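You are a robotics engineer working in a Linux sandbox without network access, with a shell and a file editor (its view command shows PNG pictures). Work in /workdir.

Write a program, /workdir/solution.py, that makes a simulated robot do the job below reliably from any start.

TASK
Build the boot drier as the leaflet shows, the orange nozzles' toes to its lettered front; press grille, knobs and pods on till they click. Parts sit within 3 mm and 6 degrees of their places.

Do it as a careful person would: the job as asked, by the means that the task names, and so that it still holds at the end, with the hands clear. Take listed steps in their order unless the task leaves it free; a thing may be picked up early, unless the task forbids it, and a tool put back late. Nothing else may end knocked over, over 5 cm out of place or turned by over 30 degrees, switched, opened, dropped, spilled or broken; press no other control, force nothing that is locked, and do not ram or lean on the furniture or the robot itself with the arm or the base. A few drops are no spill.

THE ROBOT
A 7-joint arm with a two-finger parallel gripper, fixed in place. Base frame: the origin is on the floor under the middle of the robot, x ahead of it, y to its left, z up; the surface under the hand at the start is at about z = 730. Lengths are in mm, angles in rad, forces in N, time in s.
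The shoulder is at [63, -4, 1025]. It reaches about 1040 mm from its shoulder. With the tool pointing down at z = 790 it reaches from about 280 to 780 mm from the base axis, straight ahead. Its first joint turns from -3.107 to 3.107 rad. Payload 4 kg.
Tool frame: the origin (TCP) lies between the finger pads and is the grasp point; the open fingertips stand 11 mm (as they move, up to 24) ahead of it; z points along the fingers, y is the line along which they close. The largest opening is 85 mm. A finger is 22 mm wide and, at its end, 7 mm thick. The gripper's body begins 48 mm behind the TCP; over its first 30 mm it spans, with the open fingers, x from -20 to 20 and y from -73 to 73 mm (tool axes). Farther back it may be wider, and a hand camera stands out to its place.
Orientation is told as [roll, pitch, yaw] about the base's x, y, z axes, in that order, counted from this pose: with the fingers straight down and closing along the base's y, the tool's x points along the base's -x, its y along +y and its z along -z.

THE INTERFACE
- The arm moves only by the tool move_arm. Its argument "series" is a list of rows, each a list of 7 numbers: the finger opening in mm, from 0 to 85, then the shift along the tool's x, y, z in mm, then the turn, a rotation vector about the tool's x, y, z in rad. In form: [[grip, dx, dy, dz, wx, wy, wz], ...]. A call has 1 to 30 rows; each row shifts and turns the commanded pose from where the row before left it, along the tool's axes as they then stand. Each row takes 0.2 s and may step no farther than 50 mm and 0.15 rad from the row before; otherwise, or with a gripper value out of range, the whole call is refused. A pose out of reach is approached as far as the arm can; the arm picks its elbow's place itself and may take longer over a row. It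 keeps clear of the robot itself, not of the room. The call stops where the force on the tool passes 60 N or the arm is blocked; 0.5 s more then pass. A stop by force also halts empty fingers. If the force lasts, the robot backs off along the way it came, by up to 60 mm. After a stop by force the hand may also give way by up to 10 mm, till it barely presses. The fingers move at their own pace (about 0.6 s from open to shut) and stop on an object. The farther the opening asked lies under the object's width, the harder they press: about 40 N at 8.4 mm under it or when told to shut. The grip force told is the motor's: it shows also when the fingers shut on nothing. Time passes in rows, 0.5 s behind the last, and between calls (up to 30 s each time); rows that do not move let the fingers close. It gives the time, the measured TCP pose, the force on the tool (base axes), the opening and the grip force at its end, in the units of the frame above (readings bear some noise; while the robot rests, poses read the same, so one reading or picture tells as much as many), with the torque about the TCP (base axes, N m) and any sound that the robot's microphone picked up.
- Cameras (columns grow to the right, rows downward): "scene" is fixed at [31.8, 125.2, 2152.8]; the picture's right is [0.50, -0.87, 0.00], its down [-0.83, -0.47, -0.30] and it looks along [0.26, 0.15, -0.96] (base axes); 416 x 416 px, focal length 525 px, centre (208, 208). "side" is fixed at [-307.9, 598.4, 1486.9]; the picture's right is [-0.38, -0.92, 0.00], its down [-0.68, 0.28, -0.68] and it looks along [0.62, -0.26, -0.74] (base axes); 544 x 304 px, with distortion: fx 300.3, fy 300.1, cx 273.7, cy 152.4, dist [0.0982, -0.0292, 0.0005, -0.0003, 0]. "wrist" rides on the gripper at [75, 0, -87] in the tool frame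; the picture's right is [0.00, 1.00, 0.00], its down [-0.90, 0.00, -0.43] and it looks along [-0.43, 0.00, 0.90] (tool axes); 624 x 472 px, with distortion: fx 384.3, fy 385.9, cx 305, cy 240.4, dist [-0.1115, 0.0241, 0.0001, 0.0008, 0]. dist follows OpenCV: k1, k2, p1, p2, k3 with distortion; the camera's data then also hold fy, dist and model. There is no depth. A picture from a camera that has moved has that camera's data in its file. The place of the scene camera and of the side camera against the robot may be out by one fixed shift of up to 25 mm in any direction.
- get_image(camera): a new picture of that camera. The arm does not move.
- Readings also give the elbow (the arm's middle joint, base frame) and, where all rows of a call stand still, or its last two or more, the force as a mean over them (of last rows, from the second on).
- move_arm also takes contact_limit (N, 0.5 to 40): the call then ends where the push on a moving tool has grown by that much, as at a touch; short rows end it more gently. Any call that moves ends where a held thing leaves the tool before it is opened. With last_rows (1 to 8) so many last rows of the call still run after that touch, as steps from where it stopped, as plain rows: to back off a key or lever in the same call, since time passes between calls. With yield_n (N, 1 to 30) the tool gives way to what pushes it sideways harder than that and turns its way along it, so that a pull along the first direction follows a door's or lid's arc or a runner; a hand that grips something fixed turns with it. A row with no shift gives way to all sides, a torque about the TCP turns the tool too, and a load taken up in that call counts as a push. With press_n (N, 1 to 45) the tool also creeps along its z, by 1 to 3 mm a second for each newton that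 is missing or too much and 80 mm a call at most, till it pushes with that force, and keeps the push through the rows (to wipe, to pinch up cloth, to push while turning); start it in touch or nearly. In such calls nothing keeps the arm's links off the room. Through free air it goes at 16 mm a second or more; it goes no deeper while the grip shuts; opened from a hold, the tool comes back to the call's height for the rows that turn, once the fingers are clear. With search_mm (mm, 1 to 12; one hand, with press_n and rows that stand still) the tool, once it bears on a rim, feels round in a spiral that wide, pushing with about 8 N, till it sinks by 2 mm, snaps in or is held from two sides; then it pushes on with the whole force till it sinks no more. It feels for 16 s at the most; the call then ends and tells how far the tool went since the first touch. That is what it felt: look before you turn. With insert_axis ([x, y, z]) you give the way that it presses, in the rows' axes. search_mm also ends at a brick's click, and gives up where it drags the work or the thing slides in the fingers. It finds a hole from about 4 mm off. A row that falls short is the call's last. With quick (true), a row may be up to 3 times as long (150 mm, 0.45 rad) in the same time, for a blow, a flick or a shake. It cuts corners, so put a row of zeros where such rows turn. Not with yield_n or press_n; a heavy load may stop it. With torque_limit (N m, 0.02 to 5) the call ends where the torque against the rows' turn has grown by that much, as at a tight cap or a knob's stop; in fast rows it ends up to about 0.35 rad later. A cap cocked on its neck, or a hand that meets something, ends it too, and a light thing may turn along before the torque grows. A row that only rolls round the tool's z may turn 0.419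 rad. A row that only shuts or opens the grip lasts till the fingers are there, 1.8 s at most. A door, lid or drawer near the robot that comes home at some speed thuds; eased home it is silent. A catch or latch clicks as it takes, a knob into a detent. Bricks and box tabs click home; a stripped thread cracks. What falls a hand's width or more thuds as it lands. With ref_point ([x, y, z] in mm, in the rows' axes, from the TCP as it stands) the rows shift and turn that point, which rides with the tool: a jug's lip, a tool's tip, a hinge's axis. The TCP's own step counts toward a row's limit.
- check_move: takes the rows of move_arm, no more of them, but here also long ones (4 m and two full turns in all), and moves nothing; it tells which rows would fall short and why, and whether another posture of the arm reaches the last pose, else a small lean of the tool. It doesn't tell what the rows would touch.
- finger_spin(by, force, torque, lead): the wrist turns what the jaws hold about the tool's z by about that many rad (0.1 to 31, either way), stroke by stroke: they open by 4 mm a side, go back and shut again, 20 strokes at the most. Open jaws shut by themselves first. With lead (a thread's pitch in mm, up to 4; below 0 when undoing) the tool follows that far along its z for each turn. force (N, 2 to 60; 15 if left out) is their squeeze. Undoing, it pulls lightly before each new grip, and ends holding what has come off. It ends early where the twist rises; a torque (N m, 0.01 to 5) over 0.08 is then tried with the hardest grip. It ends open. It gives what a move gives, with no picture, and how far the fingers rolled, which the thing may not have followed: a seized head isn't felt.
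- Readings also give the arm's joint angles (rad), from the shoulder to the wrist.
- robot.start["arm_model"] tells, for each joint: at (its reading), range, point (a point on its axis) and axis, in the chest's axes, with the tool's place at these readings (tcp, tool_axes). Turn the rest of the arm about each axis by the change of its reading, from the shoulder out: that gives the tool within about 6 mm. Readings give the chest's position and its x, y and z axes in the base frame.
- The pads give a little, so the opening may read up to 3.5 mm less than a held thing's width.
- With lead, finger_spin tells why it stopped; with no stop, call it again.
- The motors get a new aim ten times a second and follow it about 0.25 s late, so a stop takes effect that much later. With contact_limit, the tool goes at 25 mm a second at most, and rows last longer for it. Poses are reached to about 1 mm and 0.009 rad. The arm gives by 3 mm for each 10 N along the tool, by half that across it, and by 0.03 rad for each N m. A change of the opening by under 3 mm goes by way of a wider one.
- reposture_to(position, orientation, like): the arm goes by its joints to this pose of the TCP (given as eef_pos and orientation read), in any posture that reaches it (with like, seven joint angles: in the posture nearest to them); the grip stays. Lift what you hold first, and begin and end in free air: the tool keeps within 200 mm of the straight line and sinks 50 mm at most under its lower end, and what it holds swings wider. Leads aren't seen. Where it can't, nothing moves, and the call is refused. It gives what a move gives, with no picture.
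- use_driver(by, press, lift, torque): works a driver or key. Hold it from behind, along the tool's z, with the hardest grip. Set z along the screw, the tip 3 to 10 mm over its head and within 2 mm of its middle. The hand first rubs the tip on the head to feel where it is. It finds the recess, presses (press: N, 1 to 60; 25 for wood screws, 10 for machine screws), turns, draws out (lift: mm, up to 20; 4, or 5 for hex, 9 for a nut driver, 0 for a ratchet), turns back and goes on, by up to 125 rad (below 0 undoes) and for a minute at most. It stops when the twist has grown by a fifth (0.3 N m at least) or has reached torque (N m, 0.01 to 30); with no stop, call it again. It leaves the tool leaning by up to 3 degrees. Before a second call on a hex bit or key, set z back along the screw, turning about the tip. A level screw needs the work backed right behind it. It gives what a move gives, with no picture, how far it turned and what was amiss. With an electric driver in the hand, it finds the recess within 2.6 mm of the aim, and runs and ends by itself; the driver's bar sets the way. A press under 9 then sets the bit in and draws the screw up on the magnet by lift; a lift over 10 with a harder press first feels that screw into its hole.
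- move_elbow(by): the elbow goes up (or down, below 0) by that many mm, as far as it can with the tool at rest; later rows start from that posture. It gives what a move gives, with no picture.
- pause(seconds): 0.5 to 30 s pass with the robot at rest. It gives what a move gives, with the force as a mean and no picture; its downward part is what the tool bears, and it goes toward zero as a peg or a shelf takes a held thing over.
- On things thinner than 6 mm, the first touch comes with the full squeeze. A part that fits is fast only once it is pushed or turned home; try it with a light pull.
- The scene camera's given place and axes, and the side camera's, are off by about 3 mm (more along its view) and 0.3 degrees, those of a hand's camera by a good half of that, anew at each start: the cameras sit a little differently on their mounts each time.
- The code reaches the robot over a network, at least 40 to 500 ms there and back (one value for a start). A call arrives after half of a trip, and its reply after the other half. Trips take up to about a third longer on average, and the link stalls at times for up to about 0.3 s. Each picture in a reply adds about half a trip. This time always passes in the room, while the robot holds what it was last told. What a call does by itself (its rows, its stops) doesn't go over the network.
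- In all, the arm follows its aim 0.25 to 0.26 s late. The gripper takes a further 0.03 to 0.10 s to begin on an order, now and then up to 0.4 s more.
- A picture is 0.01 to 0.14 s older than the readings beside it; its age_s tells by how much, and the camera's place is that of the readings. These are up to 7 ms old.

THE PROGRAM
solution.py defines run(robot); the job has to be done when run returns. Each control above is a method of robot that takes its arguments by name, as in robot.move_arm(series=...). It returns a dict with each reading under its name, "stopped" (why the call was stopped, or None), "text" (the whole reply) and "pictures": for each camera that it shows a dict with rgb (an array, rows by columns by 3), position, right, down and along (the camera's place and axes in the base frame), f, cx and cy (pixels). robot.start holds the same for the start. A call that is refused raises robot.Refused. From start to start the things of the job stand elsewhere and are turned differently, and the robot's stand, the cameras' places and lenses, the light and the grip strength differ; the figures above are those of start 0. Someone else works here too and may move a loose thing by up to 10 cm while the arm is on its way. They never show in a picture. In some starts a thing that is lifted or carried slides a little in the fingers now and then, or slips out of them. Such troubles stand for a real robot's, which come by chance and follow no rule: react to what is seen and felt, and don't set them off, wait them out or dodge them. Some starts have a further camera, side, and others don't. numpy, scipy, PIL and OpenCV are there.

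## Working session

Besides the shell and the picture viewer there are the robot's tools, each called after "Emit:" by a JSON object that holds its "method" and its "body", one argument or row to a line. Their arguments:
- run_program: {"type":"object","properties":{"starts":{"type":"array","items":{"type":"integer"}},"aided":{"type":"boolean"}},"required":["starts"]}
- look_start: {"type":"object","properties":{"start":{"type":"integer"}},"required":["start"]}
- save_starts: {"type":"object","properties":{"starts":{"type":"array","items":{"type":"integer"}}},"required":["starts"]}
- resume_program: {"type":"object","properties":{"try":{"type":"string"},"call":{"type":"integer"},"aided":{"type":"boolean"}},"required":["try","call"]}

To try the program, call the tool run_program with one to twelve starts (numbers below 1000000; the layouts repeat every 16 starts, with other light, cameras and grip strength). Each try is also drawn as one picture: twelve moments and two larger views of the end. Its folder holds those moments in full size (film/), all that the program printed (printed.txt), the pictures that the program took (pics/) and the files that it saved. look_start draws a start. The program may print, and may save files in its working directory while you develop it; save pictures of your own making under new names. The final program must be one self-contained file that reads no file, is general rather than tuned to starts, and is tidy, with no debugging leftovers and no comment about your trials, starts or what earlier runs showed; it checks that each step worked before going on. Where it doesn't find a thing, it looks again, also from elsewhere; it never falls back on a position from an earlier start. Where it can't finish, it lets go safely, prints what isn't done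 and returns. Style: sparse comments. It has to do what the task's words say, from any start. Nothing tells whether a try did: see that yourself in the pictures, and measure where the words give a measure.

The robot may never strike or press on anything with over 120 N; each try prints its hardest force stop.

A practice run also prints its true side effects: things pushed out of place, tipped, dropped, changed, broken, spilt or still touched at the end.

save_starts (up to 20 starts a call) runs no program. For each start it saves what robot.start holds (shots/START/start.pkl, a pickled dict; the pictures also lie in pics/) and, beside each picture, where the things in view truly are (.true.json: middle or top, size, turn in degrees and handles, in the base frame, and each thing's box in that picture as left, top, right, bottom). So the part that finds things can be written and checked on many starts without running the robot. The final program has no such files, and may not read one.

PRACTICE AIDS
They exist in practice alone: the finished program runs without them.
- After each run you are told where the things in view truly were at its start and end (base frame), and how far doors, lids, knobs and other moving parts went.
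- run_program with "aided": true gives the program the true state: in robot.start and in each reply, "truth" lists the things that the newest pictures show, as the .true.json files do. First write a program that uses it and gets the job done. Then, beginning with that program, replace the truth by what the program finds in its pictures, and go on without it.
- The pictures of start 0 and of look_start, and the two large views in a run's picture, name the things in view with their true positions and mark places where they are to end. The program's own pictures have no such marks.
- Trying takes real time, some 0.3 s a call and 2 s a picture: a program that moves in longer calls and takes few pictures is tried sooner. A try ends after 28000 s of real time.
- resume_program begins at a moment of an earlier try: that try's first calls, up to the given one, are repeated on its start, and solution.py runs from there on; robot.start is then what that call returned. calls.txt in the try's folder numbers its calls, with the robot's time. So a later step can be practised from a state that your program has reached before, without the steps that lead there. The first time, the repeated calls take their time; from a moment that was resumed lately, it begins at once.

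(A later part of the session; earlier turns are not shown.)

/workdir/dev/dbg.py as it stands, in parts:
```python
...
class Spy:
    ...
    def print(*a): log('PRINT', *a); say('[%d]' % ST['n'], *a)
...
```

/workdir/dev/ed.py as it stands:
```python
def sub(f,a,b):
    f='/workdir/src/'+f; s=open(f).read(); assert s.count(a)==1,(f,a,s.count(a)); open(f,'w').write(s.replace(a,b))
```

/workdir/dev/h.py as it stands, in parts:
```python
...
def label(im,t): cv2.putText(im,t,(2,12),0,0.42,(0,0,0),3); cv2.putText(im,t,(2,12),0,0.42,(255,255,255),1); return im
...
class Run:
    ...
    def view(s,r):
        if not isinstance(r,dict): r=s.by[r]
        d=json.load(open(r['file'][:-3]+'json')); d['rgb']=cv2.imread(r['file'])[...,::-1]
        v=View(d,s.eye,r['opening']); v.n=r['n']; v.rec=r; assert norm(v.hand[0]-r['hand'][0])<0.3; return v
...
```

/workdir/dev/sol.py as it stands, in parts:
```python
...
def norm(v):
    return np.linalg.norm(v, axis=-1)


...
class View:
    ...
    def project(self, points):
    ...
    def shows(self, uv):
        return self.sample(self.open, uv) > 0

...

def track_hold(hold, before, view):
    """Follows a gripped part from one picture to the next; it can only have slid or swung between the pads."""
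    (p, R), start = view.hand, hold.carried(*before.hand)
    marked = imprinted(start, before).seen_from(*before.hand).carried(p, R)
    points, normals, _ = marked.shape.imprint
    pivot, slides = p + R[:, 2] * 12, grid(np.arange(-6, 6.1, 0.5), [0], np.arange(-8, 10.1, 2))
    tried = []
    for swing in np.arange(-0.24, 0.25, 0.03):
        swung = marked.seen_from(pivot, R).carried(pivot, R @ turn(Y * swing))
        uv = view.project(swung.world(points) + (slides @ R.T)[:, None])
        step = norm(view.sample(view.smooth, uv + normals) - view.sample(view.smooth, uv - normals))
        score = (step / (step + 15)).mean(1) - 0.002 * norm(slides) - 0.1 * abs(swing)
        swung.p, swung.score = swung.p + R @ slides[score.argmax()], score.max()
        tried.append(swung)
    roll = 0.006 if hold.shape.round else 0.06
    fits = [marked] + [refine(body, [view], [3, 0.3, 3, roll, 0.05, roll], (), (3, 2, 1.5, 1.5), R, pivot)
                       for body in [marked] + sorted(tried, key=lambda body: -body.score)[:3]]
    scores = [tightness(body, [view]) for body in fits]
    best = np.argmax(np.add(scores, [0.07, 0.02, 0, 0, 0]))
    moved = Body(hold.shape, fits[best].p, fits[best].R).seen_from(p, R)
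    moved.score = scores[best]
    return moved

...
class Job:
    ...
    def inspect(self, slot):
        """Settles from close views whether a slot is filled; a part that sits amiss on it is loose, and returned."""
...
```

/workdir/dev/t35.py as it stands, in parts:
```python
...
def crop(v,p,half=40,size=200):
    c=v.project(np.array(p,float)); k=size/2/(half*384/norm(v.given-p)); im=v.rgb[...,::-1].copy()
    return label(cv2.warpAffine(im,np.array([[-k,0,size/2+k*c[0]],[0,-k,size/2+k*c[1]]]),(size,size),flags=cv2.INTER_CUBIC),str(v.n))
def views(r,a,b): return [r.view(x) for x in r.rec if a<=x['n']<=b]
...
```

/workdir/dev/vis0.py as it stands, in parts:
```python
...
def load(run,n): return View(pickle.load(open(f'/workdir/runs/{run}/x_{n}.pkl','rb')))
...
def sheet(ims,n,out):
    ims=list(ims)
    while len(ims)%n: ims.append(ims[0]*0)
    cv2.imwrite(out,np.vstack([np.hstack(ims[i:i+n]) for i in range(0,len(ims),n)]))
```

```bash
cd /workdir; cat dev/dbg.py dev/x_drop.py dev/h.py dev/ed.py; head -60 dev/t31.py
```

```text
# ======================= DEV ONLY =======================
import pickle, time, sys, traceback
np.set_printoptions(precision=2, suppress=True, linewidth=200)
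LOG, REC, ST = [], [], dict(n=0, t=0.0, rep=None)
def log(*a):
    LOG.append('%d %.0fs ' % (ST['n'], ST['t']) + ' '.join(str(x) for x in a))
def bd(b): return None if b is None else dict(kind=getattr(b.shape, 'name', 'x'), p=b.p.copy(), R=b.R.copy(), score=b.score)
def fb(b): return '%s p%s lean%.1f yaw%.1f sc%.2f' % (getattr(b.shape, 'name', ''), b.p.round(1), np.degrees(b.lean), np.degrees(np.arctan2(b.R[1, 0], b.R[0, 0])), b.score)
class Spy:
    def __init__(s, r): s.r, s.start, s.Refused = r, r.start, r.Refused
    def __getattr__(s, name):
        def f(**kw):
            rep = getattr(s.r, name)(**kw); ST['n'] += 1; ST['t'] = rep.get('t', ST['t']); ST['rep'] = rep
            if 'joint angles' in rep: ST['q'], ST['elbow'] = rep['joint angles'], rep['elbow']; ST.setdefault('Q', []).append([ST['n'], *rep['joint angles'], *rep['elbow'], *rep['eef_pos'], *rep['orientation']])
            if name in ('move_elbow', 'reposture_to'): log('  ', name.upper(), rep['joint angles'], rep['stopped'])
            if name == 'move_arm':
                o = {k: v for k, v in kw.items() if k != 'series'}
                if rep['stopped'] or rep.get('heard') or 'press_n' in o:
                    log('   .', o, rep['eef_pos'], 'F', rep['ft_force'], 'op', rep['opening'], rep.get('heard', ''), (rep['stopped'] or '')[:110], rep['text'][:260].replace('\n', '|') if 'press_n' in o else '')
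            return rep
        return f
def wrapm(cls, name, after=None, before=None):
    old = getattr(cls, name) if isinstance(cls, type) else cls[name]
    def new(*a, **k):
        if before: before(*a, **k)
        r = old(*a, **k)
        if after: after(r, *a, **k)
        return r
    if isinstance(cls, type): setattr(cls, name, new)
    else: cls[name] = new
def _look(v, job):
    fr = [f.name for f in traceback.extract_stack() if f.name not in ('new', '_look', 'run', 'work', '_run')][-3:]
    w = job.world; v.n = ST['n']
    REC.append(dict(n=ST['n'], tag='/'.join(fr), opening=job.arm.opening, read=(job.arm.p - job.arm.bias, job.arm.R.copy()), hand=v.hand, hold=bd(job.hold), truth=ST['rep'].get('truth'),
                    error=job.eye.error.copy(), felt=job.eye.felt, slot=job.todo()[0].label if job.todo() else None,
                    base=w and bd(w.base), tray=w and bd(w.tray), loose=w and [bd(b) for b in w.loose], placed=w and {s.label: bd(b) for s, b in w.placed.items()}))
wrapm(Job, 'look', _look)
G = globals()
wrapm(Job, 'get_bearings', lambda r, j: log('bearings eye', j.eye.error, 'bias', j.arm.bias, 'base', fb(j.world.base)))
wrapm(Job, 'take_stock', lambda r, j, *a: log('stock', len(j.world.loose), 'of', len(j.todo()), [fb(p) for p in j.world.loose if p.score < 0.66 or not j.world.stands(p)]))
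wrapm(Job, 'attempt', None, lambda j, s: log('==', s.label))
wrapm(Job, 'examine', lambda r, j, p: log(' examine', fb(p), '->', fb(r)))
wrapm(Job, 'drag', lambda r, j, p: log(' DRAG', r and r[2].round()))
wrapm(Job, 'make_room', lambda r, j, p: log(' MAKE ROOM', fb(r[1])))
wrapm(Job, 'choose', lambda r, j, s: log(' NO PLAN', fb(r[1])) if r[0] is None else log(' plan', fb(r[1]), 'tilt%.0f beta%.0f' % (np.degrees(angle(r[0].pose()[1][:, 2], -Z)), np.degrees(angle(r[0].hold.R[:, 2], -Z))), 'op', r[0].opening, 'roll%.1f' % j.arm.posture(*r[0].pose())[3], '' if r[0].direct else 'VIA ' + fb(r[0].goal)))
wrapm(G, 'sight_part', lambda r, p, *a: log(' sight d', (r.p - p.p).round(1), 'sc%.2f' % r.score))
wrapm(G, 'measure_hold', lambda r, g, v, w: log(' hold', r.p.round(2), 'vs plan', (r.p - g.hold.p).round(2), 'vs seen', (r.p - g.part.seen_from(*v.hand).p).round(2), 'rot', np.degrees(rotvec(r.R @ g.hold.R.T)).round(1), 'sc%.2f' % r.score))
wrapm(G, 'track_hold', lambda r, h, *a: log(' track d', (r.p - h.p).round(2), 'rot', np.degrees(rotvec(r.R @ h.R.T)).round(1), 'sc%.2f' % r.score))
wrapm(G, 'sight_placed', lambda r, p, s, *a: log(' placed vs held', (r.p - p.p).round(2), 'vs seat', (r.p - s.p).round(2), 'sc%.2f' % r.score, '' if r.shape.round else 'yaw %.1f' % np.degrees(rotvec(r.R @ s.R.T)[2])))
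wrapm(G, 'settle_base', lambda r, b, views, w, h, reaches: (len(reaches) or r.score < 0.6) and log(' base', len(views), 'views', 'fit' if len(reaches) else 'as is', 'd', (r.p - w.base.p).round(1), 'yaw %.2f' % np.degrees(rotvec(r.R @ w.base.R.T)[2]), 'sc%.2f' % r.score))
wrapm(World, 'move_base', None, lambda w, b: log(' MOVE BASE', (b.p - w.base.p).round(1)))
wrapm(G, 'find_on_post', lambda r, s, views, w: log(' onpost', s.label, len(views), 'views d', (r.p - s.body(w).p).round(1), 'lean%.1f' % np.degrees(r.lean), 'misfit%.2f' % misfit(r, s.body(w)), 'sc%.2f' % r.score))
wrapm(Job, 'inspect', None, lambda j, s: log(' INSPECT', s.label))
wrapm(Job, 'survey', None, lambda j: log(' SURVEY'))
wrapm(Job, 'comb', None, lambda j: log(' COMB'))
wrapm(Job, 'put_down', None, lambda j, g: log(' PUT DOWN', fb(g)))
wrapm(Job, 'push_home', lambda r, j, s, g: log(' home', r, (j.held().p - g.p).round(1), j.arm.heard))
def _lower(r, j, goal, h, *a, **k):
    ST.setdefault('low', []).append('%s%s' % ((j.held().p - goal.p).round(1), '!' if r else ''))
    if r or h < 0: log(' low', ' '.join(ST.pop('low')), 'lean%.1f' % np.degrees(angle(j.held().R[:, 2], goal.R[:, 2])))
wrapm(Job, 'lower', _lower)
_run = run
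def run(robot):
    global print
    say = print
    def print(*a): log('PRINT', *a); say('[%d]' % ST['n'], *a)
    t0 = time.process_time()
    try:
        _run(Spy(robot))
    except Exception:
        log(traceback.format_exc()); say(traceback.format_exc()[-700:])
    say('calls', ST['n'], 'sim %.0f' % ST['t'], 'cpu %.0f' % (time.process_time() - t0))
    open('log.txt', 'w').write('\n'.join(LOG) + '\n'); pickle.dump(REC, open('rec.pkl', 'wb')); pickle.dump(np.array(ST.get('Q')), open('q.pkl', 'wb'))

# ---- DEV: let go of some parts on the way, to exercise the recovery
DROP = dict(n=6)
_hover, _follow = Job.hover, Arm.follow
def _hover2(job, goal, height):
    if 'rng' not in DROP:
        DROP['rng'] = np.random.default_rng(int(job.robot.start['pictures']['scene']['rgb'].sum()))
        DROP['slots'] = [job.steps[i] for i in DROP['rng'].choice(20, DROP['n'], replace=False)]
    slot = job.todo()[0]
    if slot in DROP['slots'] and norm(goal.p - slot.body(job.world).p) < 1:
        DROP['slots'].remove(slot); DROP['now'] = True
    return _hover(job, goal, height)
def _follow2(arm, poses, step=48.0):
    if DROP.pop('now', False):
        rows = arm.rows(poses, step)[:30]; k = int(DROP['rng'].integers(3, max(len(rows) - 3, 4)))
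        for row in rows[k:]: row[0] = min(85.0, arm.width + 25)
        arm.grip, arm.width = rows[-1][0], None
        arm.call(rows[:k + 4]); log(' DEV DROP row', k, 'of', len(rows), arm.p.round())
        raise Trouble('dev drop')
    return _follow(arm, poses, step)
Job.hover, Arm.follow = _hover2, _follow2
import glob, pickle, time, sys, json
src=''.join(open(f).read() for f in sorted(glob.glob('/workdir/src/p[0-9]*.py')))
open('/workdir/dev/sol.py','w').write(src)
sys.path.insert(0,'/workdir/dev')
from sol import *
from data import *
COUNTS={BLUE_KNOB:1,RED_KNOB:1,FILTER:1,POD:2,GRILLE:1,RISER:4,CUP:4,EXTENSION:2,CONE:2,BOOT:2}
np.set_printoptions(precision=2,suppress=True,linewidth=170)
def mkviews(ds,eye=None,op=85):
    eye=eye or Eye(); V=[View(d,eye,op) for d in ds]
    if eye.felt is None: eye.felt=np.median(np.vstack([np.log(v.smooth+8)[felt_mask(v.rgb)&(v.open>0)][::20] for v in V]),0)
    return V
def ld(run,n): return pickle.load(open(f'/workdir/runs/{run}/x_{n}.pkl','rb'))
def drawb(v,bodies,size=400,pad=12,hiding=(),full=False,col=(255,0,255)):
    ps=[v.project(outline(v,b,hiding,2.5)[0]) for b in bodies]; p=np.vstack(ps)
    im=np.clip(v.rgb[...,::-1],0,255).astype(np.uint8).copy()
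    if full:
        for q in p: cv2.circle(im,tuple(np.round(q).astype(int)),0,col,-1)
        im[(v.open==0)&(cv2.dilate(v.open,np.ones((3,3)))>0)]=(0,255,255)
        return im[::-1,::-1].copy()
    if len(p)==0: return np.zeros((size,size,3),np.uint8)
    c=(p.max(0)+p.min(0))/2; h=(p.max(0)-p.min(0)).max()/2+pad; k=size/2/h
    im=cv2.warpAffine(im,np.array([[-k,0,size/2+k*c[0]],[0,-k,size/2+k*c[1]]]),(size,size),flags=cv2.INTER_CUBIC)
    for q in size/2-(p-c)*k: cv2.circle(im,tuple(np.round(q).astype(int)),1 if size>300 else 0,col,-1)
    return im
def sheet(ims,n,out='/workdir/v/a.png'):
    ims=list(ims)
    while len(ims)%n: ims.append(ims[0]*0)
    cv2.imwrite(out,np.vstack([np.hstack(ims[i:i+n]) for i in range(0,len(ims),n)]))
def label(im,t): cv2.putText(im,t,(2,12),0,0.42,(0,0,0),3); cv2.putText(im,t,(2,12),0,0.42,(255,255,255),1); return im
KINDS={k.name:k for k in COUNTS}
def mb(d,shape=None):
    if d is None: return None
    b=Body(shape or KINDS[d['kind']],d['p'],d['R']); b.score=d['score']; return b
class Run:
    def __init__(s,name):
        s.dir=glob.glob(f'/workdir/runs/*{name}')[0]; s.rec=pickle.load(open(s.dir+'/rec.pkl','rb')); s.eye=Eye(); s.eye.felt=s.rec[-1]['felt']; s.eye.error=s.rec[-1]['error'].copy()
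        s.by={r['n']:r for r in s.rec}
        fs=sorted(glob.glob(s.dir+'/pics/*_wrist.png'),key=lambda f:int(f.split('/')[-1].split('_')[0]))[-len(s.rec):]
        for r,f in zip(s.rec,fs): r['file']=f
    def view(s,r):
        if not isinstance(r,dict): r=s.by[r]
        d=json.load(open(r['file'][:-3]+'json')); d['rgb']=cv2.imread(r['file'])[...,::-1]
        v=View(d,s.eye,r['opening']); v.n=r['n']; v.rec=r; assert norm(v.hand[0]-r['hand'][0])<0.3; return v
    def tag(s,t): return [r for r in s.rec if t in r['tag']]
def sub(f,a,b):
    f='/workdir/src/'+f; s=open(f).read(); assert s.count(a)==1,(f,a,s.count(a)); open(f,'w').write(s.replace(a,b))
from h import *
class Rb: pass
def mkarm(s):
    r=Rb(); r.start=pickle.load(open(f'../shots/{s%16}/start.pkl','rb')); return Arm(r)
def replay(r,n):
    x=r.by[n]
    if not hasattr(r,'w'):
        V=[r.view(y) for y in r.rec[:10]]; r.w=World(V,find_tray(V),mb(x['base'],BASE))
    w=r.w; w.base=mb(x['base'],BASE)
    steps=leaflet_steps(); w.loose=[mb(d) for d in x['loose']]; w.placed={s:mb(x['placed'][s.label]) for s in steps if s.label in x['placed']}
    arm=mkarm(int(r.dir.split('start')[-1])); arm.p,arm.R=x['hand']; arm.roll=arm.posture(arm.p,arm.R)[3]
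    return w,arm,Planner(arm,w),steps
```

```bash
cd /workdir; sed -n 1,50p runs/024_start105/log.txt | cut -c1-230; cat dev/t35.py
```

```text
31 39s stock 20 of 20 []
31 39s bearings eye [0.52 0.77 1.21 0.4  1.1  1.59] bias [ 0.11 -1.07 -0.16] base  p[392.6 455.  797.1] lean0.0 yaw-45.0 sc0.00
31 39s == blue knob
31 39s  plan blue knob p[700.2 210.  742. ] lean0.0 yaw0.0 sc0.96 tilt0 beta0 op 46 roll1.5 
34 51s  sight d [ 0.5  0.2 -0. ] sc0.87
41 61s  hold [-0.74  0.08 29.49] vs plan [-0.74  0.08  0.6 ] vs seen [-0.25  0.08 -0.  ] rot [ 0.1 -0.1  0.1] sc0.66
45 70s  track d [ 0. -0. -0.] rot [-0. -0.  0.] sc0.32
49 75s  low [ 1.1 -0.2 19.7] [ 1.1 -0.4 16.1] [ 0.2  1.6 14.6] [-0.6 -1.1 -3.3] lean0.1
50 77s    . {'contact_limit': 16} [384.9, 381.0, 821.0] F [-0.2, -1.0, 1.4] op 26.6  stopped in row 8: the force on the tool changed by as much as was asked; the commanded pose now lies on the ro 
50 77s  home False [-0.3 -0.8 -5.7] 
53 80s  track d [ 0. -0.  0.] rot [ 0.  0. -0.] sc0.71
56 82s  track d [-0. -0. -0.] rot [0. 0. 0.] sc0.89
60 87s  low [-0.4 -0.3 20.7] [ 0.8 -0.4 16.1] [ 0.6 -0.7 15.2] [ 0.6 -0.3 -3. ] lean0.4
61 89s    . {'contact_limit': 16} [385.9, 381.6, 821.0] F [-0.7, 0.3, 0.9] op 26.6  stopped in row 8: the force on the tool changed by as much as was asked; the commanded pose now lies on the ro 
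61 89s  home False [ 0.4 -0.2 -5.7] 
64 92s  track d [ 1.11 -0.13 -0.96] rot [ 0.1  1.2 -0. ] sc0.86
67 94s  track d [ 1.33 -0.15 -1.25] rot [ 0.   1.2 -0.1] sc0.86
71 98s  low [-0.8  0.1 19.9] [-0.   0.5 17. ] [ 0.2 -0.3 13.4] [-0.5  1.3 -2.2] lean0.4
72 101s    . {'contact_limit': 16} [385.3, 381.4, 821.3] F [0.2, -1.1, 0.9] op 26.6  stopped in row 7: the force on the tool changed by as much as was asked; the commanded pose now lies on the ro 
72 101s  home False [-0.3  1.  -3.2] 
75 104s  track d [-0.  0.  0.] rot [ 0.  0. -0.] sc0.77
75 104s PRINT blue knob: it did not go home
78 106s  track d [-0. -0. -0.] rot [-0. -0.  0.] sc0.93
78 106s  PUT DOWN blue knob p[481.8 169.  742.1] lean0.0 yaw90.0 sc0.00
82 115s  track d [-0. -0.  0.] rot [-0.  0.  0.] sc0.40
84 118s    . {'contact_limit': 4} [481.7, 169.9, 766.4] F [0.1, -0.2, 0.3] op 26.6  stopped in row 4: the force on the tool changed by as much as was asked; the commanded pose now lies on the ro 
84 118s  low [ 0.5 -0.7  8.3] [ 0.2 -0.7 -3.1]! lean0.2
86 121s  SURVEY
87 123s    MOVE_ELBOW [0.588, 0.66, 0.354, 1.829, -0.394, 0.712, -1.567] None
117 160s  onpost blue knob 10 views d [-2.5 -1.6 -0.6] lean0.5 misfit0.98 sc0.00
117 160s stock 20 of 20 []
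117 160s == blue knob
117 160s  plan blue knob p[482.6 173.6 742. ] lean0.0 yaw90.2 sc0.92 tilt0 beta0 op 46 roll4.3 
120 166s  sight d [-0.2 -0.1 -0. ] sc0.96
127 176s  hold [ 0.67  0.   28.15] vs plan [ 0.67  0.   -0.74] vs seen [-0.48 -0.44 -0.  ] rot [-0.4 -0.3 -0.4] sc0.74
131 182s  track d [ 0. -0.  0.] rot [0. 0. 0.] sc0.82
135 186s    . {'contact_limit': 6.0} [385.6, 380.1, 824.8] F [-0.6, 0.5, -0.1] op 27.0 snap stopped in row 4: the force on the tool changed by as much as was asked; the commanded pose now lies on the ro 
135 186s  low [-0.6 -0.7 20.4] [-0.7 -0.4 16. ] [ 0.5 -0.7 14.7] [ 0.1 -0.1 -0.5]! lean0.3
135 186s  home True [ 0.1 -0.1 -0.5] snap
139 190s  placed vs held [-0.37  0.23  0.46] vs seat [-0.31  0.13  0.  ] sc0.70 
139 190s == red knob
139 190s  plan red knob p[109.  505.4 742. ] lean0.0 yaw-0.0 sc0.80 tilt0 beta0 op 46 roll5.1 
142 196s  sight d [-0.5 -0.  -0. ] sc0.96
149 206s  hold [-0.56 -0.01 28.9 ] vs plan [-0.56 -0.01  0.02] vs seen [-0.49 -0.55 -0.  ] rot [-0.1 -0.  -0.2] sc0.78
154 217s  track d [-0.1  -0.14 -1.4 ] rot [ 0.  -0.2 -0.1] sc0.69
158 222s    . {'contact_limit': 6.0} [318.3, 449.2, 824.8] F [-0.1, -0.4, -0.4] op 27.2 snap stopped in row 4: the force on the tool changed by as much as was asked; the commanded pose now lies on the ro 
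158 222s  low [ 0.3 -0.5 18.3] [ 0.6  0.3 17.4] [ 0.7 -0.4 14. ] [0.1 0.4 0.2]! lean0.3
158 222s  home True [0.1 0.4 0.2] snap
162 225s  placed vs held [ 0.06 -0.18 -0.22] vs seat [ 0.13  0.21 -0.  ] sc0.71 
162 225s == filter
from t31 import *
def crop(v,p,half=40,size=200):
    c=v.project(np.array(p,float)); k=size/2/(half*384/norm(v.given-p)); im=v.rgb[...,::-1].copy()
    return label(cv2.warpAffine(im,np.array([[-k,0,size/2+k*c[0]],[0,-k,size/2+k*c[1]]]),(size,size),flags=cv2.INTER_CUBIC),str(v.n))
def views(r,a,b): return [r.view(x) for x in r.rec if a<=x['n']<=b]
if __name__=='__main__':
    r=Run('012_start0'); ims=[]
    for a,b,p in ((81,91,[364,335,752]),(143,153,[334,264,752]),(276,284,[136,513,752]),(330,340,[360,240,752]),(406,414,[302,483,826])):
        ims+=[crop(v,p,30) for v in views(r,a,b)][-3:]
    sheet(ims,6)
```

```bash
cd /workdir/dev; cat > t60.py <<'E'
from t35 import *
r=Run('024_start105')
ims=[]
for n in (41,45,53,56,64,67,75,78,131):
    v=r.view(n); im=v.rgb[...,::-1][::-1,::-1].copy(); ims.append(label(cv2.resize(im,(468,354)),str(n)))
sheet(ims,3)
E
python t60.py
```

```text
(no output)
```

View /workdir/v/a.png

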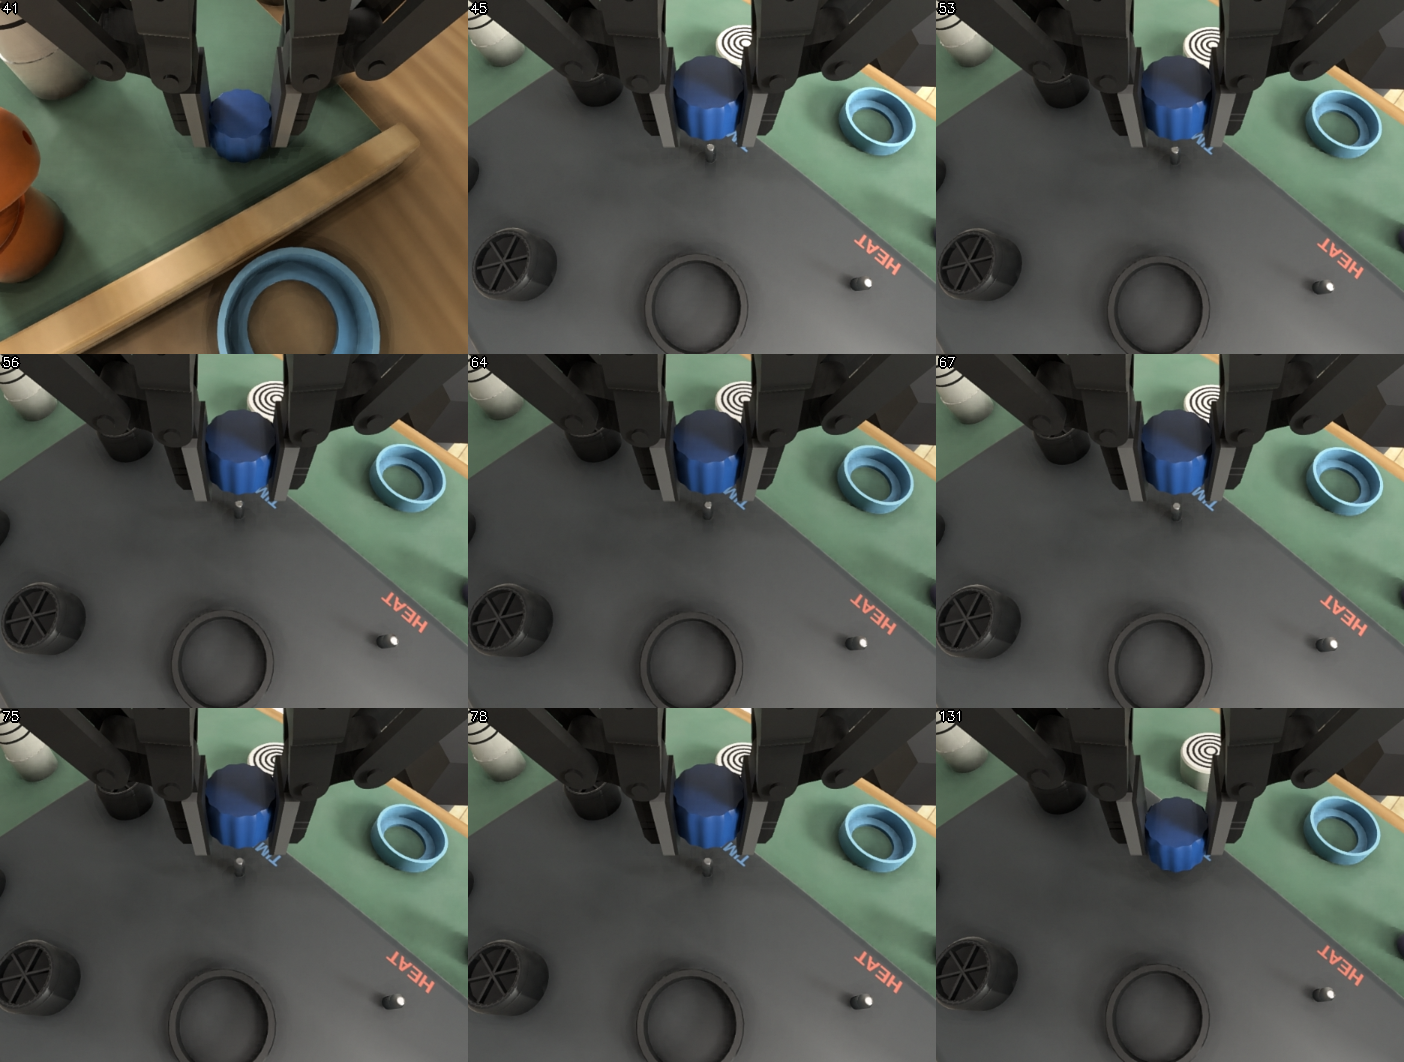

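```bash
cd /workdir/dev; for d in ../runs/01[4-9]* ../runs/02*; do echo -n "$(basename $d):$(ls $d/pics 2>/dev/null | grep -c wrist.png) "; done; echo; grep -h "track d" ../runs/01[45]_*/log.txt ../runs/024_*/log.txt | awk '{print $NF}' | sort | uniq -c | head -30; grep "track d" ../runs/01[45]_*/log.txt ../runs/024_*/log.txt | awk '{s=substr($NF,3)+0; if (s<0.5) print}' | cut -c1-160
```

```text
014_start32:0 014_start33:0 014_start34:0 014_start35:0 014_start36:0 014_start37:0 015_start38:104 015_start39:125 015_start40:126 015_start41:109 015_start42:139 015_start43:102 015_start44:117 015_start45:144 015_start46:241 015_start47:144 016_start46:0 017_start46:2 018_start46:228 019_start46:0 023_start46:136 024_start100:344 024_start101:234 024_start102:202 024_start103:640 024_start104:221 024_start105:248 024_start106:270 024_start107:224 
      1 sc0.32
      1 sc0.37
      1 sc0.40
      1 sc0.51
      1 sc0.52
      1 sc0.54
      1 sc0.56
      2 sc0.57
      1 sc0.58
      1 sc0.59
      2 sc0.60
      3 sc0.61
      2 sc0.62
      4 sc0.63
      6 sc0.65
      1 sc0.66
      4 sc0.67
      7 sc0.68
     10 sc0.69
     11 sc0.70
      8 sc0.71
     12 sc0.72
      8 sc0.73
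     13 sc0.74
     17 sc0.75
     26 sc0.76
     21 sc0.77
     28 sc0.78
     22 sc0.79
     29 sc0.80
../runs/015_start45/log.txt:159 262s  track d [-1.07 -0.03 -2.12] rot [-0.   1.5  0. ] sc0.37
../runs/024_start105/log.txt:45 70s  track d [ 0. -0. -0.] rot [-0. -0.  0.] sc0.32
../runs/024_start105/log.txt:82 115s  track d [-0. -0.  0.] rot [-0.  0.  0.] sc0.40
```

```bash
cd /workdir/dev; cat > t61.py <<'E'
from t35 import *
import sol, inspect
src=inspect.getsource(sol.track_hold).replace('np.arange(-8, 10.1, 2)','np.arange(-24, 14.1, 2)').replace('def track_hold','def track2')
exec(src, sol.__dict__)
for name in sys.argv[1:]:
    r=Run(name); prev=None; cnt=0
    for x in r.rec:
        if 'pick' in x['tag'].split('/')[-2:-1] or 'pick/look' in x['tag'] or x['tag'].endswith('pick'): prev=x
        if 'track' in x['tag']:
            h=mb(x['hold']); a,b=r.view(prev),r.view(x); prev=x; cnt+=1
            o,n=sol.track_hold(h,a,b),sol.track2(h,a,b)
            if norm(o.p-n.p)>0.3 or n.score<0.55 or norm(n.p-h.p)>6: print(name,x['n'],h.shape.name,'old',(o.p-h.p).round(1),'%.2f'%o.score,'new',(n.p-h.p).round(1),'%.2f'%n.score,flush=True)
    print(name,cnt)
E
python - <<'E'
import pickle
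r=pickle.load(open('/workdir/runs/024_start105/rec.pkl','rb'))
print([(x['n'],x['tag']) for x in r[9:16]])
E
(python t61.py 024_start105 015_start45 015_start38 015_start39 015_start40 015_start41 024_start100 024_start101 > o1.txt 2>&1 &  python t61.py 015_start42 015_start43 015_start44 015_start47 024_start102 024_start104 024_start106 024_start107 > o2.txt 2>&1; wait); cat o1.txt o2.txt
```

```text
[(31, '<module>/get_bearings/look_from'), (34, '<module>/attempt/pick'), (41, '<module>/attempt/pick'), (45, '_hover2/hover/track'), (53, 'attempt/insert/track'), (56, '_hover2/hover/track'), (64, 'attempt/insert/track')]
024_start105 45 blue knob old [ 0. -0. -0.] 0.32 new [  0.9   0.1 -19.4] 0.54
024_start105 82 blue knob old [-0. -0.  0.] 0.40 new [-0. -0.  0.] 0.40
024_start105 16
015_start45 159 pod old [-1.1 -0.  -2.1] 0.37 new [-1.1 -0.  -2.1] 0.37
015_start45 243 riser old [ 0.1 -0.2  7.6] 0.79 new [ 0.1 -0.2  7.6] 0.79
015_start45 27
015_start38 20
015_start39 22
015_start40 23
015_start41 22
024_start100 26
024_start101 26
015_start42 26
015_start43 67 red knob old [ 0.  0. -0.] 0.51 new [ 0.  0. -0.] 0.51
015_start43 21
015_start44 22
015_start47 25
024_start102 122 red knob old [-0.  0. -0.] 0.54 new [-0.  0. -0.] 0.54
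024_start102 24
024_start104 11
024_start106 33
024_start107 26
```

```bash
cd /workdir/dev; python - <<'E'
from ed import sub
sub('p3_find.py','np.arange(-8, 10.1, 2)','np.arange(-24, 24.1, 2)')
E
awk '$1>=820 && $1<=960' ../runs/024_start107/log.txt | cut -c1-260; python - <<'E'
import pickle,numpy as np
np.set_printoptions(precision=2,suppress=True,linewidth=200)
q=pickle.load(open('/workdir/runs/024_start107/q.pkl','rb'))
print(q[(q[:,0]>=850)&(q[:,0]<=875)])
s=pickle.load(open('/workdir/shots/0/start.pkl','rb')); print(s['arm_model'])
E
```

```text
842 1570s  onpost left boot 10 views d [ 0.9 -1.4  0.2] lean0.1 misfit0.54 sc0.98
842 1570s  onpost right extension 10 views d [ 0.  -0.2 -0.1] lean0.3 misfit0.05 sc0.98
842 1570s  onpost left cone 10 views d [-0.3 -1.   0.2] lean0.3 misfit0.28 sc0.98
842 1570s  onpost right cone 10 views d [0.1 0.3 0.3] lean0.3 misfit0.19 sc1.00
842 1570s  onpost right boot 10 views d [ 0.1 -1.9  3.2] lean5.6 misfit5.76 sc0.00
842 1570s stock 1 of 1 ['boot p[ 401.2 -457.3  749.8] lean89.7 yaw-166.3 sc1.00']
842 1570s == right boot
851 1605s    MOVE_ELBOW [-0.63, 0.532, 0.476, 1.838, -0.438, 0.644, -1.648] None
854 1612s  examine boot p[ 401.2 -457.3  749.8] lean89.7 yaw-166.3 sc1.00 -> boot p[ 401.8 -456.7  749.5] lean89.9 yaw-166.0 sc1.00
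854 1612s  plan boot p[ 401.8 -456.7  749.5] lean89.9 yaw-166.0 sc1.00 tilt31 beta60 op 57 roll4.3 VIA boot p[351.  430.  742.2] lean0.0 yaw-120.0 sc0.00
858 1625s  sight d [ 0.  -0.4  0. ] sc0.98
865 1638s  hold [-12.13  -0.03  24.78] vs plan [-0.01 -0.03  0.05] vs seen [ 0.3  -0.59 -0.17] rot [-0.2 -0.3  0.3] sc0.89
866 1640s  PUT DOWN boot p[351.  430.  742.2] lean0.0 yaw-120.0 sc0.00
868 1652s    . {} [373.9, 428.9, 820.9] F [0.3, 0.0, -0.2] op 38.9  stopped in row 16: the arm was blocked (forearm on something outside); the commanded pose is now the measured  
868 1652s PRINT right boot: stopped in row 16: the arm was blocked (forearm on something outside); the commanded pose is now the measured one
872 1657s  track d [0. 0. 0.] rot [-0.  0. -0.] sc0.88
872 1657s  PUT DOWN boot p[351.  430.  742.2] lean0.0 yaw-120.0 sc0.00
873 1661s    MOVE_ELBOW [0.358, 1.134, -0.298, 1.161, -0.606, 1.461, 2.351] None
876 1664s  track d [-0.  0. -0.] rot [ 0. -0. -0.] sc0.91
878 1668s    . {'contact_limit': 4} [365.4, 423.1, 764.8] F [-0.2, -0.1, 0.3] op 38.9  stopped in row 4: the force on the tool changed by as much as was asked; the commanded pose now lies on the ro 
878 1668s  low [0.1 0.  7.9] [ 0.1  0.3 -0.2]! lean0.1
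880 1672s  SURVEY
910 1725s  base 10 views as is d [0. 0. 0.] yaw 0.00 sc0.58
910 1725s  base 10 views fit d [-0.  -0.4  0. ] yaw 0.08 sc0.62
910 1725s  onpost left boot 10 views d [ 0.3 -1.2  0.4] lean0.2 misfit1.55 sc0.99
910 1725s  INSPECT left boot
919 1748s  onpost left boot 3 views d [-0.  -1.4  0.6] lean0.6 misfit1.54 sc1.00
919 1748s  onpost right extension 10 views d [ 0.1 -0.3 -0.4] lean0.3 misfit0.13 sc0.98
919 1748s  onpost left cone 10 views d [-0.2 -0.9  0.3] lean0.3 misfit0.27 sc0.97
919 1748s  onpost right cone 10 views d [0.3 0.2 0.2] lean0.3 misfit0.18 sc1.00
919 1748s  onpost right boot 10 views d [ 0.8 -1.8  3.6] lean6.8 misfit6.08 sc0.00
919 1748s stock 2 of 2 ['boot p[597.  183.1 927.8] lean0.6 yaw-170.8 sc1.00']
919 1748s == left boot
919 1748s  plan boot p[597.  183.1 927.8] lean0.6 yaw-170.8 sc1.00 tilt1 beta0 op 58 roll3.0 
922 1756s  sight d [ 0.3 -0.  -0. ] sc1.00
929 1767s  hold [-0.5  -0.26 62.8 ] vs plan [-0.5  -0.26  0.21] vs seen [ 0.04 -0.48  0.06] rot [ 0.1  0.4 -0.4] sc0.76
933 1773s  track d [ 0.  0. -0.] rot [-0.  0.  0.] sc0.83
933 1773s  base 1 views as is d [0. 0. 0.] yaw 0.00 sc0.60
933 1773s  base 1 views fit d [-0.1 -0.1  0. ] yaw 0.05 sc0.60
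937 1780s    . {'contact_limit': 6.0} [598.2, 184.0, 990.6] F [-0.3, -0.9, 0.6] op 40.2  stopped in row 5: the force on the tool changed by as much as was asked; the commanded pose now lies on the ro 
937 1780s  low [ 0.9  0.7 27.4] [-0.3 -0.1 23.7] [ 0.  -0.2 21.8] [-0.7 -0.9  0.6]! lean0.1
937 1780s  home True [-0.7 -0.9  0.6] 
941 1785s  placed vs held [ 0.75  0.86 -0.65] vs seat [ 0.09 -0.05 -0.  ] sc0.86 yaw -0.3
941 1785s == right boot
941 1785s  plan boot p[350.8 429.5 742.1] lean0.0 yaw-120.0 sc0.97 tilt0 beta0 op 58 roll3.2 
944 1791s  sight d [ 0.2  0.5 -0. ] sc1.00
951 1802s  hold [-0.58 -0.32 63.23] vs plan [-0.58 -0.32  0.63] vs seen [-0.35 -0.43  0.  ] rot [0.2 0.1 0.3] sc0.82
955 1813s  track d [0. 0. 0.] rot [-0. -0. -0.] sc0.87
955 1813s  base 1 views as is d [0. 0. 0.] yaw 0.00 sc0.57
955 1813s  base 1 views fit d [ 0.1 -0.2  0. ] yaw 0.11 sc0.60
959 1820s  low [-0.4 -0.9 27.1] [-0.2 -1.2 23.8] [ 0.6  0.6 21.5] [ 0.3 -0.1 -0.1] lean0.1
959 1820s  home True [ 0.3 -0.1 -0.1] 
[[ 851.     -0.63    0.53    0.48    1.84   -0.44    0.64   -1.65  229.7  -132.3  1385.8   349.6  -406.8   874.3    -0.19   -0.11    0.16]
 [ 852.     -0.36    0.58    0.41    1.8     0.28    0.58   -0.97  274.7   -88.6  1377.2   404.   -395.8   879.7     0.12    0.42    1.74]
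 [ 853.     -0.36    0.58    0.41    1.8     0.28    0.58   -0.97  274.1   -89.6  1374.8   404.1  -395.7   879.6     0.12    0.42    1.74]
 [ 855.     -0.75    0.54   -0.22    1.99    1.14    0.59    1.45  213.8  -150.1  1387.1   396.6  -372.9   866.1    -0.12   -0.52   -1.27]
 [ 856.     -0.75    0.54   -0.22    1.99    1.14    0.59    1.45  213.8  -150.1  1387.1   396.7  -373.1   866.5    -0.12   -0.52   -1.27]
 [ 857.     -0.75    0.54   -0.22    1.99    1.14    0.59    1.45  213.8  -150.1  1387.1   396.6  -373.1   866.4    -0.12   -0.52   -1.27]
 [ 859.     -0.75    0.54   -0.22    1.99    1.14    0.59    1.45  211.9  -146.   1390.5   395.5  -373.9   866.4    -0.12   -0.52   -1.27]
 [ 860.     -0.72    0.77   -0.05    1.93    1.43    0.43    1.2   278.   -196.5  1328.1   399.2  -426.8   777.5    -0.13   -0.52   -1.27]
 [ 861.     -0.72    0.79   -0.04    1.92    1.46    0.42    1.17  276.3  -199.8  1321.3   398.4  -430.6   770.9    -0.13   -0.52   -1.27]
 [ 862.     -0.73    0.81   -0.05    1.91    1.49    0.42    1.15  279.9  -207.8  1319.5   398.4  -434.1   764.7    -0.13   -0.52   -1.27]
 [ 863.     -0.73    0.81   -0.05    1.91    1.49    0.42    1.15  279.9  -207.8  1319.5   398.6  -434.    764.7    -0.13   -0.52   -1.27]
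 [ 864.     -0.73    0.81   -0.05    1.91    1.49    0.42    1.15  279.9  -207.8  1319.5   398.6  -434.    764.7    -0.13   -0.52   -1.27]
 [ 866.     -0.77    0.74   -0.1     1.91    1.35    0.46    1.31  258.2  -203.   1338.2   399.   -434.5   795.1    -0.13   -0.52   -1.27]
 [ 867.     -0.31    0.87   -1.06    1.1     0.01    1.47    1.9   359.9  -104.9  1299.2   525.4   253.9  1060.9     0.32    0.66   -0.59]
 [ 868.      0.12    1.38   -0.96    1.14    0.02    1.31    1.99  469.7    40.8  1108.3   373.9   428.9   820.9     0.09    1.02   -0.43]
 [ 869.      0.12    1.38   -0.96    1.14    0.02    1.31    1.99  469.7    40.8  1108.3   373.9   428.9   821.      0.09    1.02   -0.43]
 [ 870.      0.11    1.33   -0.98    1.15   -0.      1.33    1.96  464.3    36.5  1129.1   373.3   428.4   849.5     0.08    1.02   -0.44]
 [ 871.      0.11    1.33   -0.98    1.15   -0.      1.33    1.96  464.3    36.5  1129.1   373.4   428.5   849.2     0.08    1.02   -0.44]
 [ 873.      0.36    1.13   -0.3     1.16   -0.61    1.46    2.35  413.5   126.   1205.6   373.3   428.5   849.4     0.08    1.02   -0.44]
 [ 874.      0.36    1.24   -0.27    1.16   -0.61    1.42    2.4   436.3   132.1  1165.3   364.3   422.    789.4     0.01    1.05   -0.51]
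 [ 875.      0.36    1.24   -0.27    1.16   -0.61    1.42    2.4   436.3   132.1  1165.3   364.4   422.1   789.5     0.01    1.05   -0.51]]
{'at': [0.58154, 0.29915, -0.18466, 1.64864, 0.05812, 1.19904, 2.3623], 'range': [[-3.05433, 3.05433], [-2.19911, 2.19911], [-3.05433, 3.05433], [0.03491, 2.53073], [-3.05433, 3.05433], [-2.04204, 2.04204], [-3.05433, 3.05433]], 'point': [[60.0, 0.0, -128.4], [63.0, -4.5, 0.0], [118.3, 24.2, 201.0], [165.7, 62.9, 402.4], [299.5, 204.0, 327.1], [369.6, 273.5, 288.6], [369.5, 273.7, 121.2]], 'axis': [[0.0, 0.0, 1.0], [-0.5493, 0.8356, 0.0], [-0.2463, -0.1619, -0.9556], [-0.6866, 0.725, 0.0541], [-0.6629, -0.6548, 0.3631], [-0.7028, 0.7114, 0.0], [-0.0001, -0.0001, 1.0]], 'slides': [False, False, False, False, False, False, False], 'tcp': [369.5, 273.7, -20.9], 'tool_axes': [[-1.0, -0.0001, -0.0001], [-0.0001, 1.0, 0.0001], [0.0001, 0.0001, -1.0]]}
```

```bash
cd /workdir/dev; grep -E "PRINT|DEV DROP|stock|examine|NO PLAN|MAKE|DRAG" ../runs/024_start103/log.txt | cut -c1-250 | head -70; ls ../runs/024_start103 ../runs/024_start103/film
```

```text
31 40s stock 20 of 20 ['extension p[825.7 292.  752.4] lean95.8 yaw134.9 sc1.00']
67 112s  DEV DROP row 8 of 12 [390. 450. 851.]
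67 112s PRINT red knob: dev drop
98 155s stock 19 of 19 ['extension p[825.6 291.9 752.6] lean95.7 yaw134.8 sc1.00']
110 178s  examine red knob p[420.6 483.9 797.4] lean0.0 yaw0.0 sc0.90 -> red knob p[420.3 485.  816.1] lean173.9 yaw0.0 sc0.85
140 241s  examine red knob p[109.5 525.7 758.4] lean90.0 yaw82.9 sc0.00 -> red knob p[109.3 527.7 755.5] lean90.5 yaw4.1 sc1.00
170 301s  examine red knob p[116.3 528.4 747.4] lean25.8 yaw-29.8 sc0.00 -> red knob p[113.6 531.4 742.3] lean0.0 yaw-29.7 sc1.00
207 357s  DEV DROP row 12 of 17 [464. 457. 853.]
207 357s PRINT filter: dev drop
238 399s stock 18 of 18 ['extension p[825.8 292.  752.5] lean95.6 yaw134.8 sc1.00', 'filter p[447.3 466.3 805.5] lean3.1 yaw-0.1 sc1.00']
247 418s  examine filter p[447.3 466.3 805.5] lean3.1 yaw-0.1 sc1.00 -> filter p[447.  465.7 805.5] lean2.9 yaw-0.1 sc1.00
323 540s  examine grille p[509.6  86.3 742.4] lean0.0 yaw-0.0 sc0.98 -> grille p[509.5  86.  742.3] lean0.0 yaw-0.0 sc0.86
439 730s PRINT front right riser: it slipped out of the fingers
470 771s stock 11 of 11 ['extension p[825.9 292.  752.4] lean95.5 yaw134.9 sc1.00']
505 833s  DEV DROP row 21 of 30 [427. 453. 951.]
505 833s PRINT rear left cup: dev drop
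536 874s stock 10 of 10 ['extension p[825.6 291.9 752.8] lean95.8 yaw134.9 sc1.00']
545 893s  examine cup p[425.1 418.6 797.3] lean0.0 yaw-0.0 sc1.00 -> cup p[424.9 418.5 797.1] lean0.0 yaw-0.6 sc1.00
699 1158s  examine extension p[825.6 291.9 752.8] lean95.8 yaw134.9 sc1.00 -> extension p[825.4 291.2 752. ] lean94.9 yaw135.4 sc1.00
728 1223s  examine extension p[519.3 138.6 764.3] lean95.6 yaw-62.0 sc0.00 -> extension p[522.4 139.  763.8] lean94.6 yaw18.5 sc0.97
759 1293s  examine extension p[521.6 125.  746.2] lean12.3 yaw150.3 sc0.00 -> extension p[522.8 124.4 742.1] lean0.0 yaw0.0 sc0.90
771 1317s  DEV DROP row 21 of 30 [560. 326. 979.]
771 1317s PRINT right extension: dev drop
802 1358s stock 5 of 5 ['extension p[519.  204.6 764. ] lean94.7 yaw85.5 sc0.99']
811 1382s  examine extension p[519.  204.6 764. ] lean94.7 yaw85.5 sc0.99 -> extension p[518.9 204.8 763.8] lean94.7 yaw85.3 sc0.92
839 1441s  examine extension p[196.1 444.9 745.2] lean12.3 yaw150.0 sc0.00 -> extension p[195.1 445.  742. ] lean0.0 yaw-0.0 sc0.80
873 1497s  DEV DROP row 8 of 30 [ 605.  299. 1013.]
873 1497s PRINT left cone: dev drop
904 1538s stock 4 of 4 ['cone p[595.5 504.1 752.9] lean98.8 yaw51.0 sc0.42']
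935 1614s PRINT right cone: the cone is not where it was
1032 1774s stock 3 of 3 ['cone p[441.3 388.7 818.3] lean102.0 yaw-124.7 sc0.44']
1042 1814s PRINT right cone: the cone is not where it was
1136 1958s stock 2 of 3 []
1136 1958s PRINT right cone: no cone is to be seen
1231 2116s stock 2 of 3 []
1231 2116s PRINT right cone: no cone is to be seen
1325 2278s stock 3 of 3 []
1382 2375s  DEV DROP row 15 of 24 [ 574.  410. 1035.]
1382 2375s PRINT right boot: dev drop
1413 2418s stock 1 of 1 ['boot p[641.6 190.4 742.4] lean0.0 yaw152.7 sc0.38']
1423 2450s PRINT right boot: the boot is not where it was
1518 2600s stock 0 of 1 []
1518 2600s PRINT right boot: no boot is to be seen
1617 2766s stock 0 of 1 []
1617 2766s PRINT right boot: no boot is to be seen
1711 2915s stock 0 of 1 []
1711 2915s PRINT right boot: no boot is to be seen
1806 3064s stock 0 of 1 []
1806 3064s PRINT right boot: no boot is to be seen
1904 3244s stock 0 of 1 []
1904 3244s PRINT right boot: no boot is to be seen
1998 3401s stock 0 of 1 []
1998 3401s PRINT right boot: no boot is to be seen
2093 3549s stock 0 of 1 []
2093 3549s PRINT right boot: no boot is to be seen
2187 3690s stock 0 of 1 []
2187 3690s PRINT right boot: no boot is to be seen
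2281 3844s stock 0 of 1 []
2281 3844s PRINT Stopped: too many setbacks
2283 3854s PRINT Not done: right boot.
../runs/024_start103:
calls.txt
film
film.png
log.txt
pics
printed.txt
q.pkl
rec.pkl
solution.py

../runs/024_start103/film:
00_0s.png
01_86s.png
02_184s.png
03_367s.png
04_692s.png
05_948s.png
06_1298s.png
07_1796s.png
08_2449s.png
09_2861s.png
10_3343s.png
11_3854s.png
```

```bash
cd /workdir/dev; cat > t62.py <<'E'
from t35 import *
r=Run('024_start103')
def near(a,b,p,k=6,half=70):
    V=[v for v in views(r,a,b) if v.shows(v.project(np.array(p,float)))]
    V=sorted(V,key=lambda v:norm(v.given-p))[:k]
    ims=[crop(v,p,half,220) for v in V]
    return ims+[ims[0]*0]*(k-len(ims))
for n in (904,935,1032,1042,1325,1423):
    x=[y for y in r.rec if y['n']<=n][-1]
    print(n,[(t['name'] if 'name' in t else t) for t in x['truth'] if 'cone' in str(t) or 'boot' in str(t)][:1])
    for t in x['truth']:
        if 'cone' in str(t) or 'boot' in str(t) or 'nozzle' in str(t): print('   ',{k:v for k,v in t.items() if k!='box'})
sheet(near(1383,1423,[639,190,773])+near(1424,1518,[639,190,773])+near(874,935,[595,504,760])+near(936,1042,[595,504,760]),6)
E
python t62.py | cut -c1-260
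```

```text
904 ['boot nozzle']
    {'name': 'boot nozzle', 'centre': [138.0, 678.0, 775.0], 'size': [41.0, 96.0, 67.0], 'yaw': -45.0, 'tilt': 0, 'foot_top_z': [742.0, 809.0]}
    {'name': 'cone nozzle', 'centre': [226.0, 657.0, 783.0], 'size': [39.0, 39.0, 82.0], 'yaw': -45.0, 'tilt': 0, 'foot_top_z': [742.0, 824.0]}
    {'name': 'boot nozzle', 'centre': [740.0, 80.0, 763.0], 'size': [41.0, 96.0, 67.0], 'yaw': -89.0, 'tilt': 0, 'foot_top_z': [730.0, 797.0]}
    {'name': 'cone nozzle', 'centre': [597.0, 304.0, 783.0], 'size': [39.0, 39.0, 82.0], 'yaw': 87.0, 'tilt': 0, 'foot_top_z': [742.0, 824.0]}
935 ['boot nozzle']
    {'name': 'boot nozzle', 'centre': [138.0, 678.0, 775.0], 'size': [41.0, 96.0, 67.0], 'yaw': -45.0, 'tilt': 0, 'foot_top_z': [742.0, 809.0]}
    {'name': 'cone nozzle', 'centre': [337.0, 521.0, 913.0], 'size': [39.0, 39.0, 82.0], 'yaw': -52.0, 'tilt': 0, 'foot_top_z': [872.0, 954.0]}
    {'name': 'boot nozzle', 'centre': [740.0, 80.0, 763.0], 'size': [41.0, 96.0, 67.0], 'yaw': -89.0, 'tilt': 0, 'foot_top_z': [730.0, 797.0]}
    {'name': 'cone nozzle', 'centre': [597.0, 304.0, 783.0], 'size': [39.0, 39.0, 82.0], 'yaw': 87.0, 'tilt': 0, 'foot_top_z': [742.0, 824.0]}
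1032 ['boot nozzle']
    {'name': 'boot nozzle', 'centre': [138.0, 678.0, 775.0], 'size': [41.0, 96.0, 67.0], 'yaw': -45.0, 'tilt': 0, 'foot_top_z': [742.0, 809.0]}
    {'name': 'cone nozzle', 'centre': [337.0, 521.0, 913.0], 'size': [39.0, 39.0, 82.0], 'yaw': -52.0, 'tilt': 0, 'foot_top_z': [872.0, 954.0]}
    {'name': 'boot nozzle', 'centre': [740.0, 80.0, 763.0], 'size': [41.0, 96.0, 67.0], 'yaw': -89.0, 'tilt': 0, 'foot_top_z': [730.0, 797.0]}
    {'name': 'cone nozzle', 'centre': [597.0, 304.0, 783.0], 'size': [39.0, 39.0, 82.0], 'yaw': 87.0, 'tilt': 0, 'foot_top_z': [742.0, 824.0]}
1042 ['boot nozzle']
    {'name': 'boot nozzle', 'centre': [138.0, 678.0, 775.0], 'size': [41.0, 96.0, 67.0], 'yaw': -45.0, 'tilt': 0, 'foot_top_z': [742.0, 809.0]}
    {'name': 'cone nozzle', 'centre': [337.0, 521.0, 913.0], 'size': [39.0, 39.0, 82.0], 'yaw': -52.0, 'tilt': 0, 'foot_top_z': [872.0, 954.0]}
    {'name': 'boot nozzle', 'centre': [740.0, 80.0, 763.0], 'size': [41.0, 96.0, 67.0], 'yaw': -89.0, 'tilt': 0, 'foot_top_z': [730.0, 797.0]}
    {'name': 'cone nozzle', 'centre': [597.0, 304.0, 783.0], 'size': [39.0, 39.0, 82.0], 'yaw': 87.0, 'tilt': 0, 'foot_top_z': [742.0, 824.0]}
1325 ['boot nozzle']
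    {'name': 'boot nozzle', 'centre': [138.0, 678.0, 775.0], 'size': [41.0, 96.0, 67.0], 'yaw': -45.0, 'tilt': 0, 'foot_top_z': [742.0, 809.0]}
    {'name': 'cone nozzle', 'centre': [337.0, 521.0, 913.0], 'size': [39.0, 39.0, 82.0], 'yaw': -52.0, 'tilt': 0, 'foot_top_z': [872.0, 954.0]}
    {'name': 'boot nozzle', 'centre': [740.0, 80.0, 763.0], 'size': [41.0, 96.0, 67.0], 'yaw': -89.0, 'tilt': 0, 'foot_top_z': [730.0, 797.0]}
    {'name': 'cone nozzle', 'centre': [597.0, 304.0, 783.0], 'size': [39.0, 39.0, 82.0], 'yaw': 87.0, 'tilt': 0, 'foot_top_z': [742.0, 824.0]}
1423 ['boot nozzle']
    {'name': 'boot nozzle', 'centre': [440.0, 532.0, 960.0], 'size': [41.0, 96.0, 67.0], 'yaw': -45.0, 'tilt': 0, 'foot_top_z': [927.0, 994.0]}
    {'name': 'cone nozzle', 'centre': [337.0, 521.0, 913.0], 'size': [39.0, 39.0, 82.0], 'yaw': -52.0, 'tilt': 0, 'foot_top_z': [872.0, 954.0]}
    {'name': 'boot nozzle', 'centre': [639.0, 190.0, 773.0], 'size': [41.0, 96.0, 67.0], 'yaw': 101.0, 'tilt': 159, 'foot_top_z': [734.0, 812.0]}
    {'name': 'cone nozzle', 'centre': [527.0, 329.0, 913.0], 'size': [39.0, 39.0, 82.0], 'yaw': -115.0, 'tilt': 0, 'foot_top_z': [872.0, 954.0]}
```

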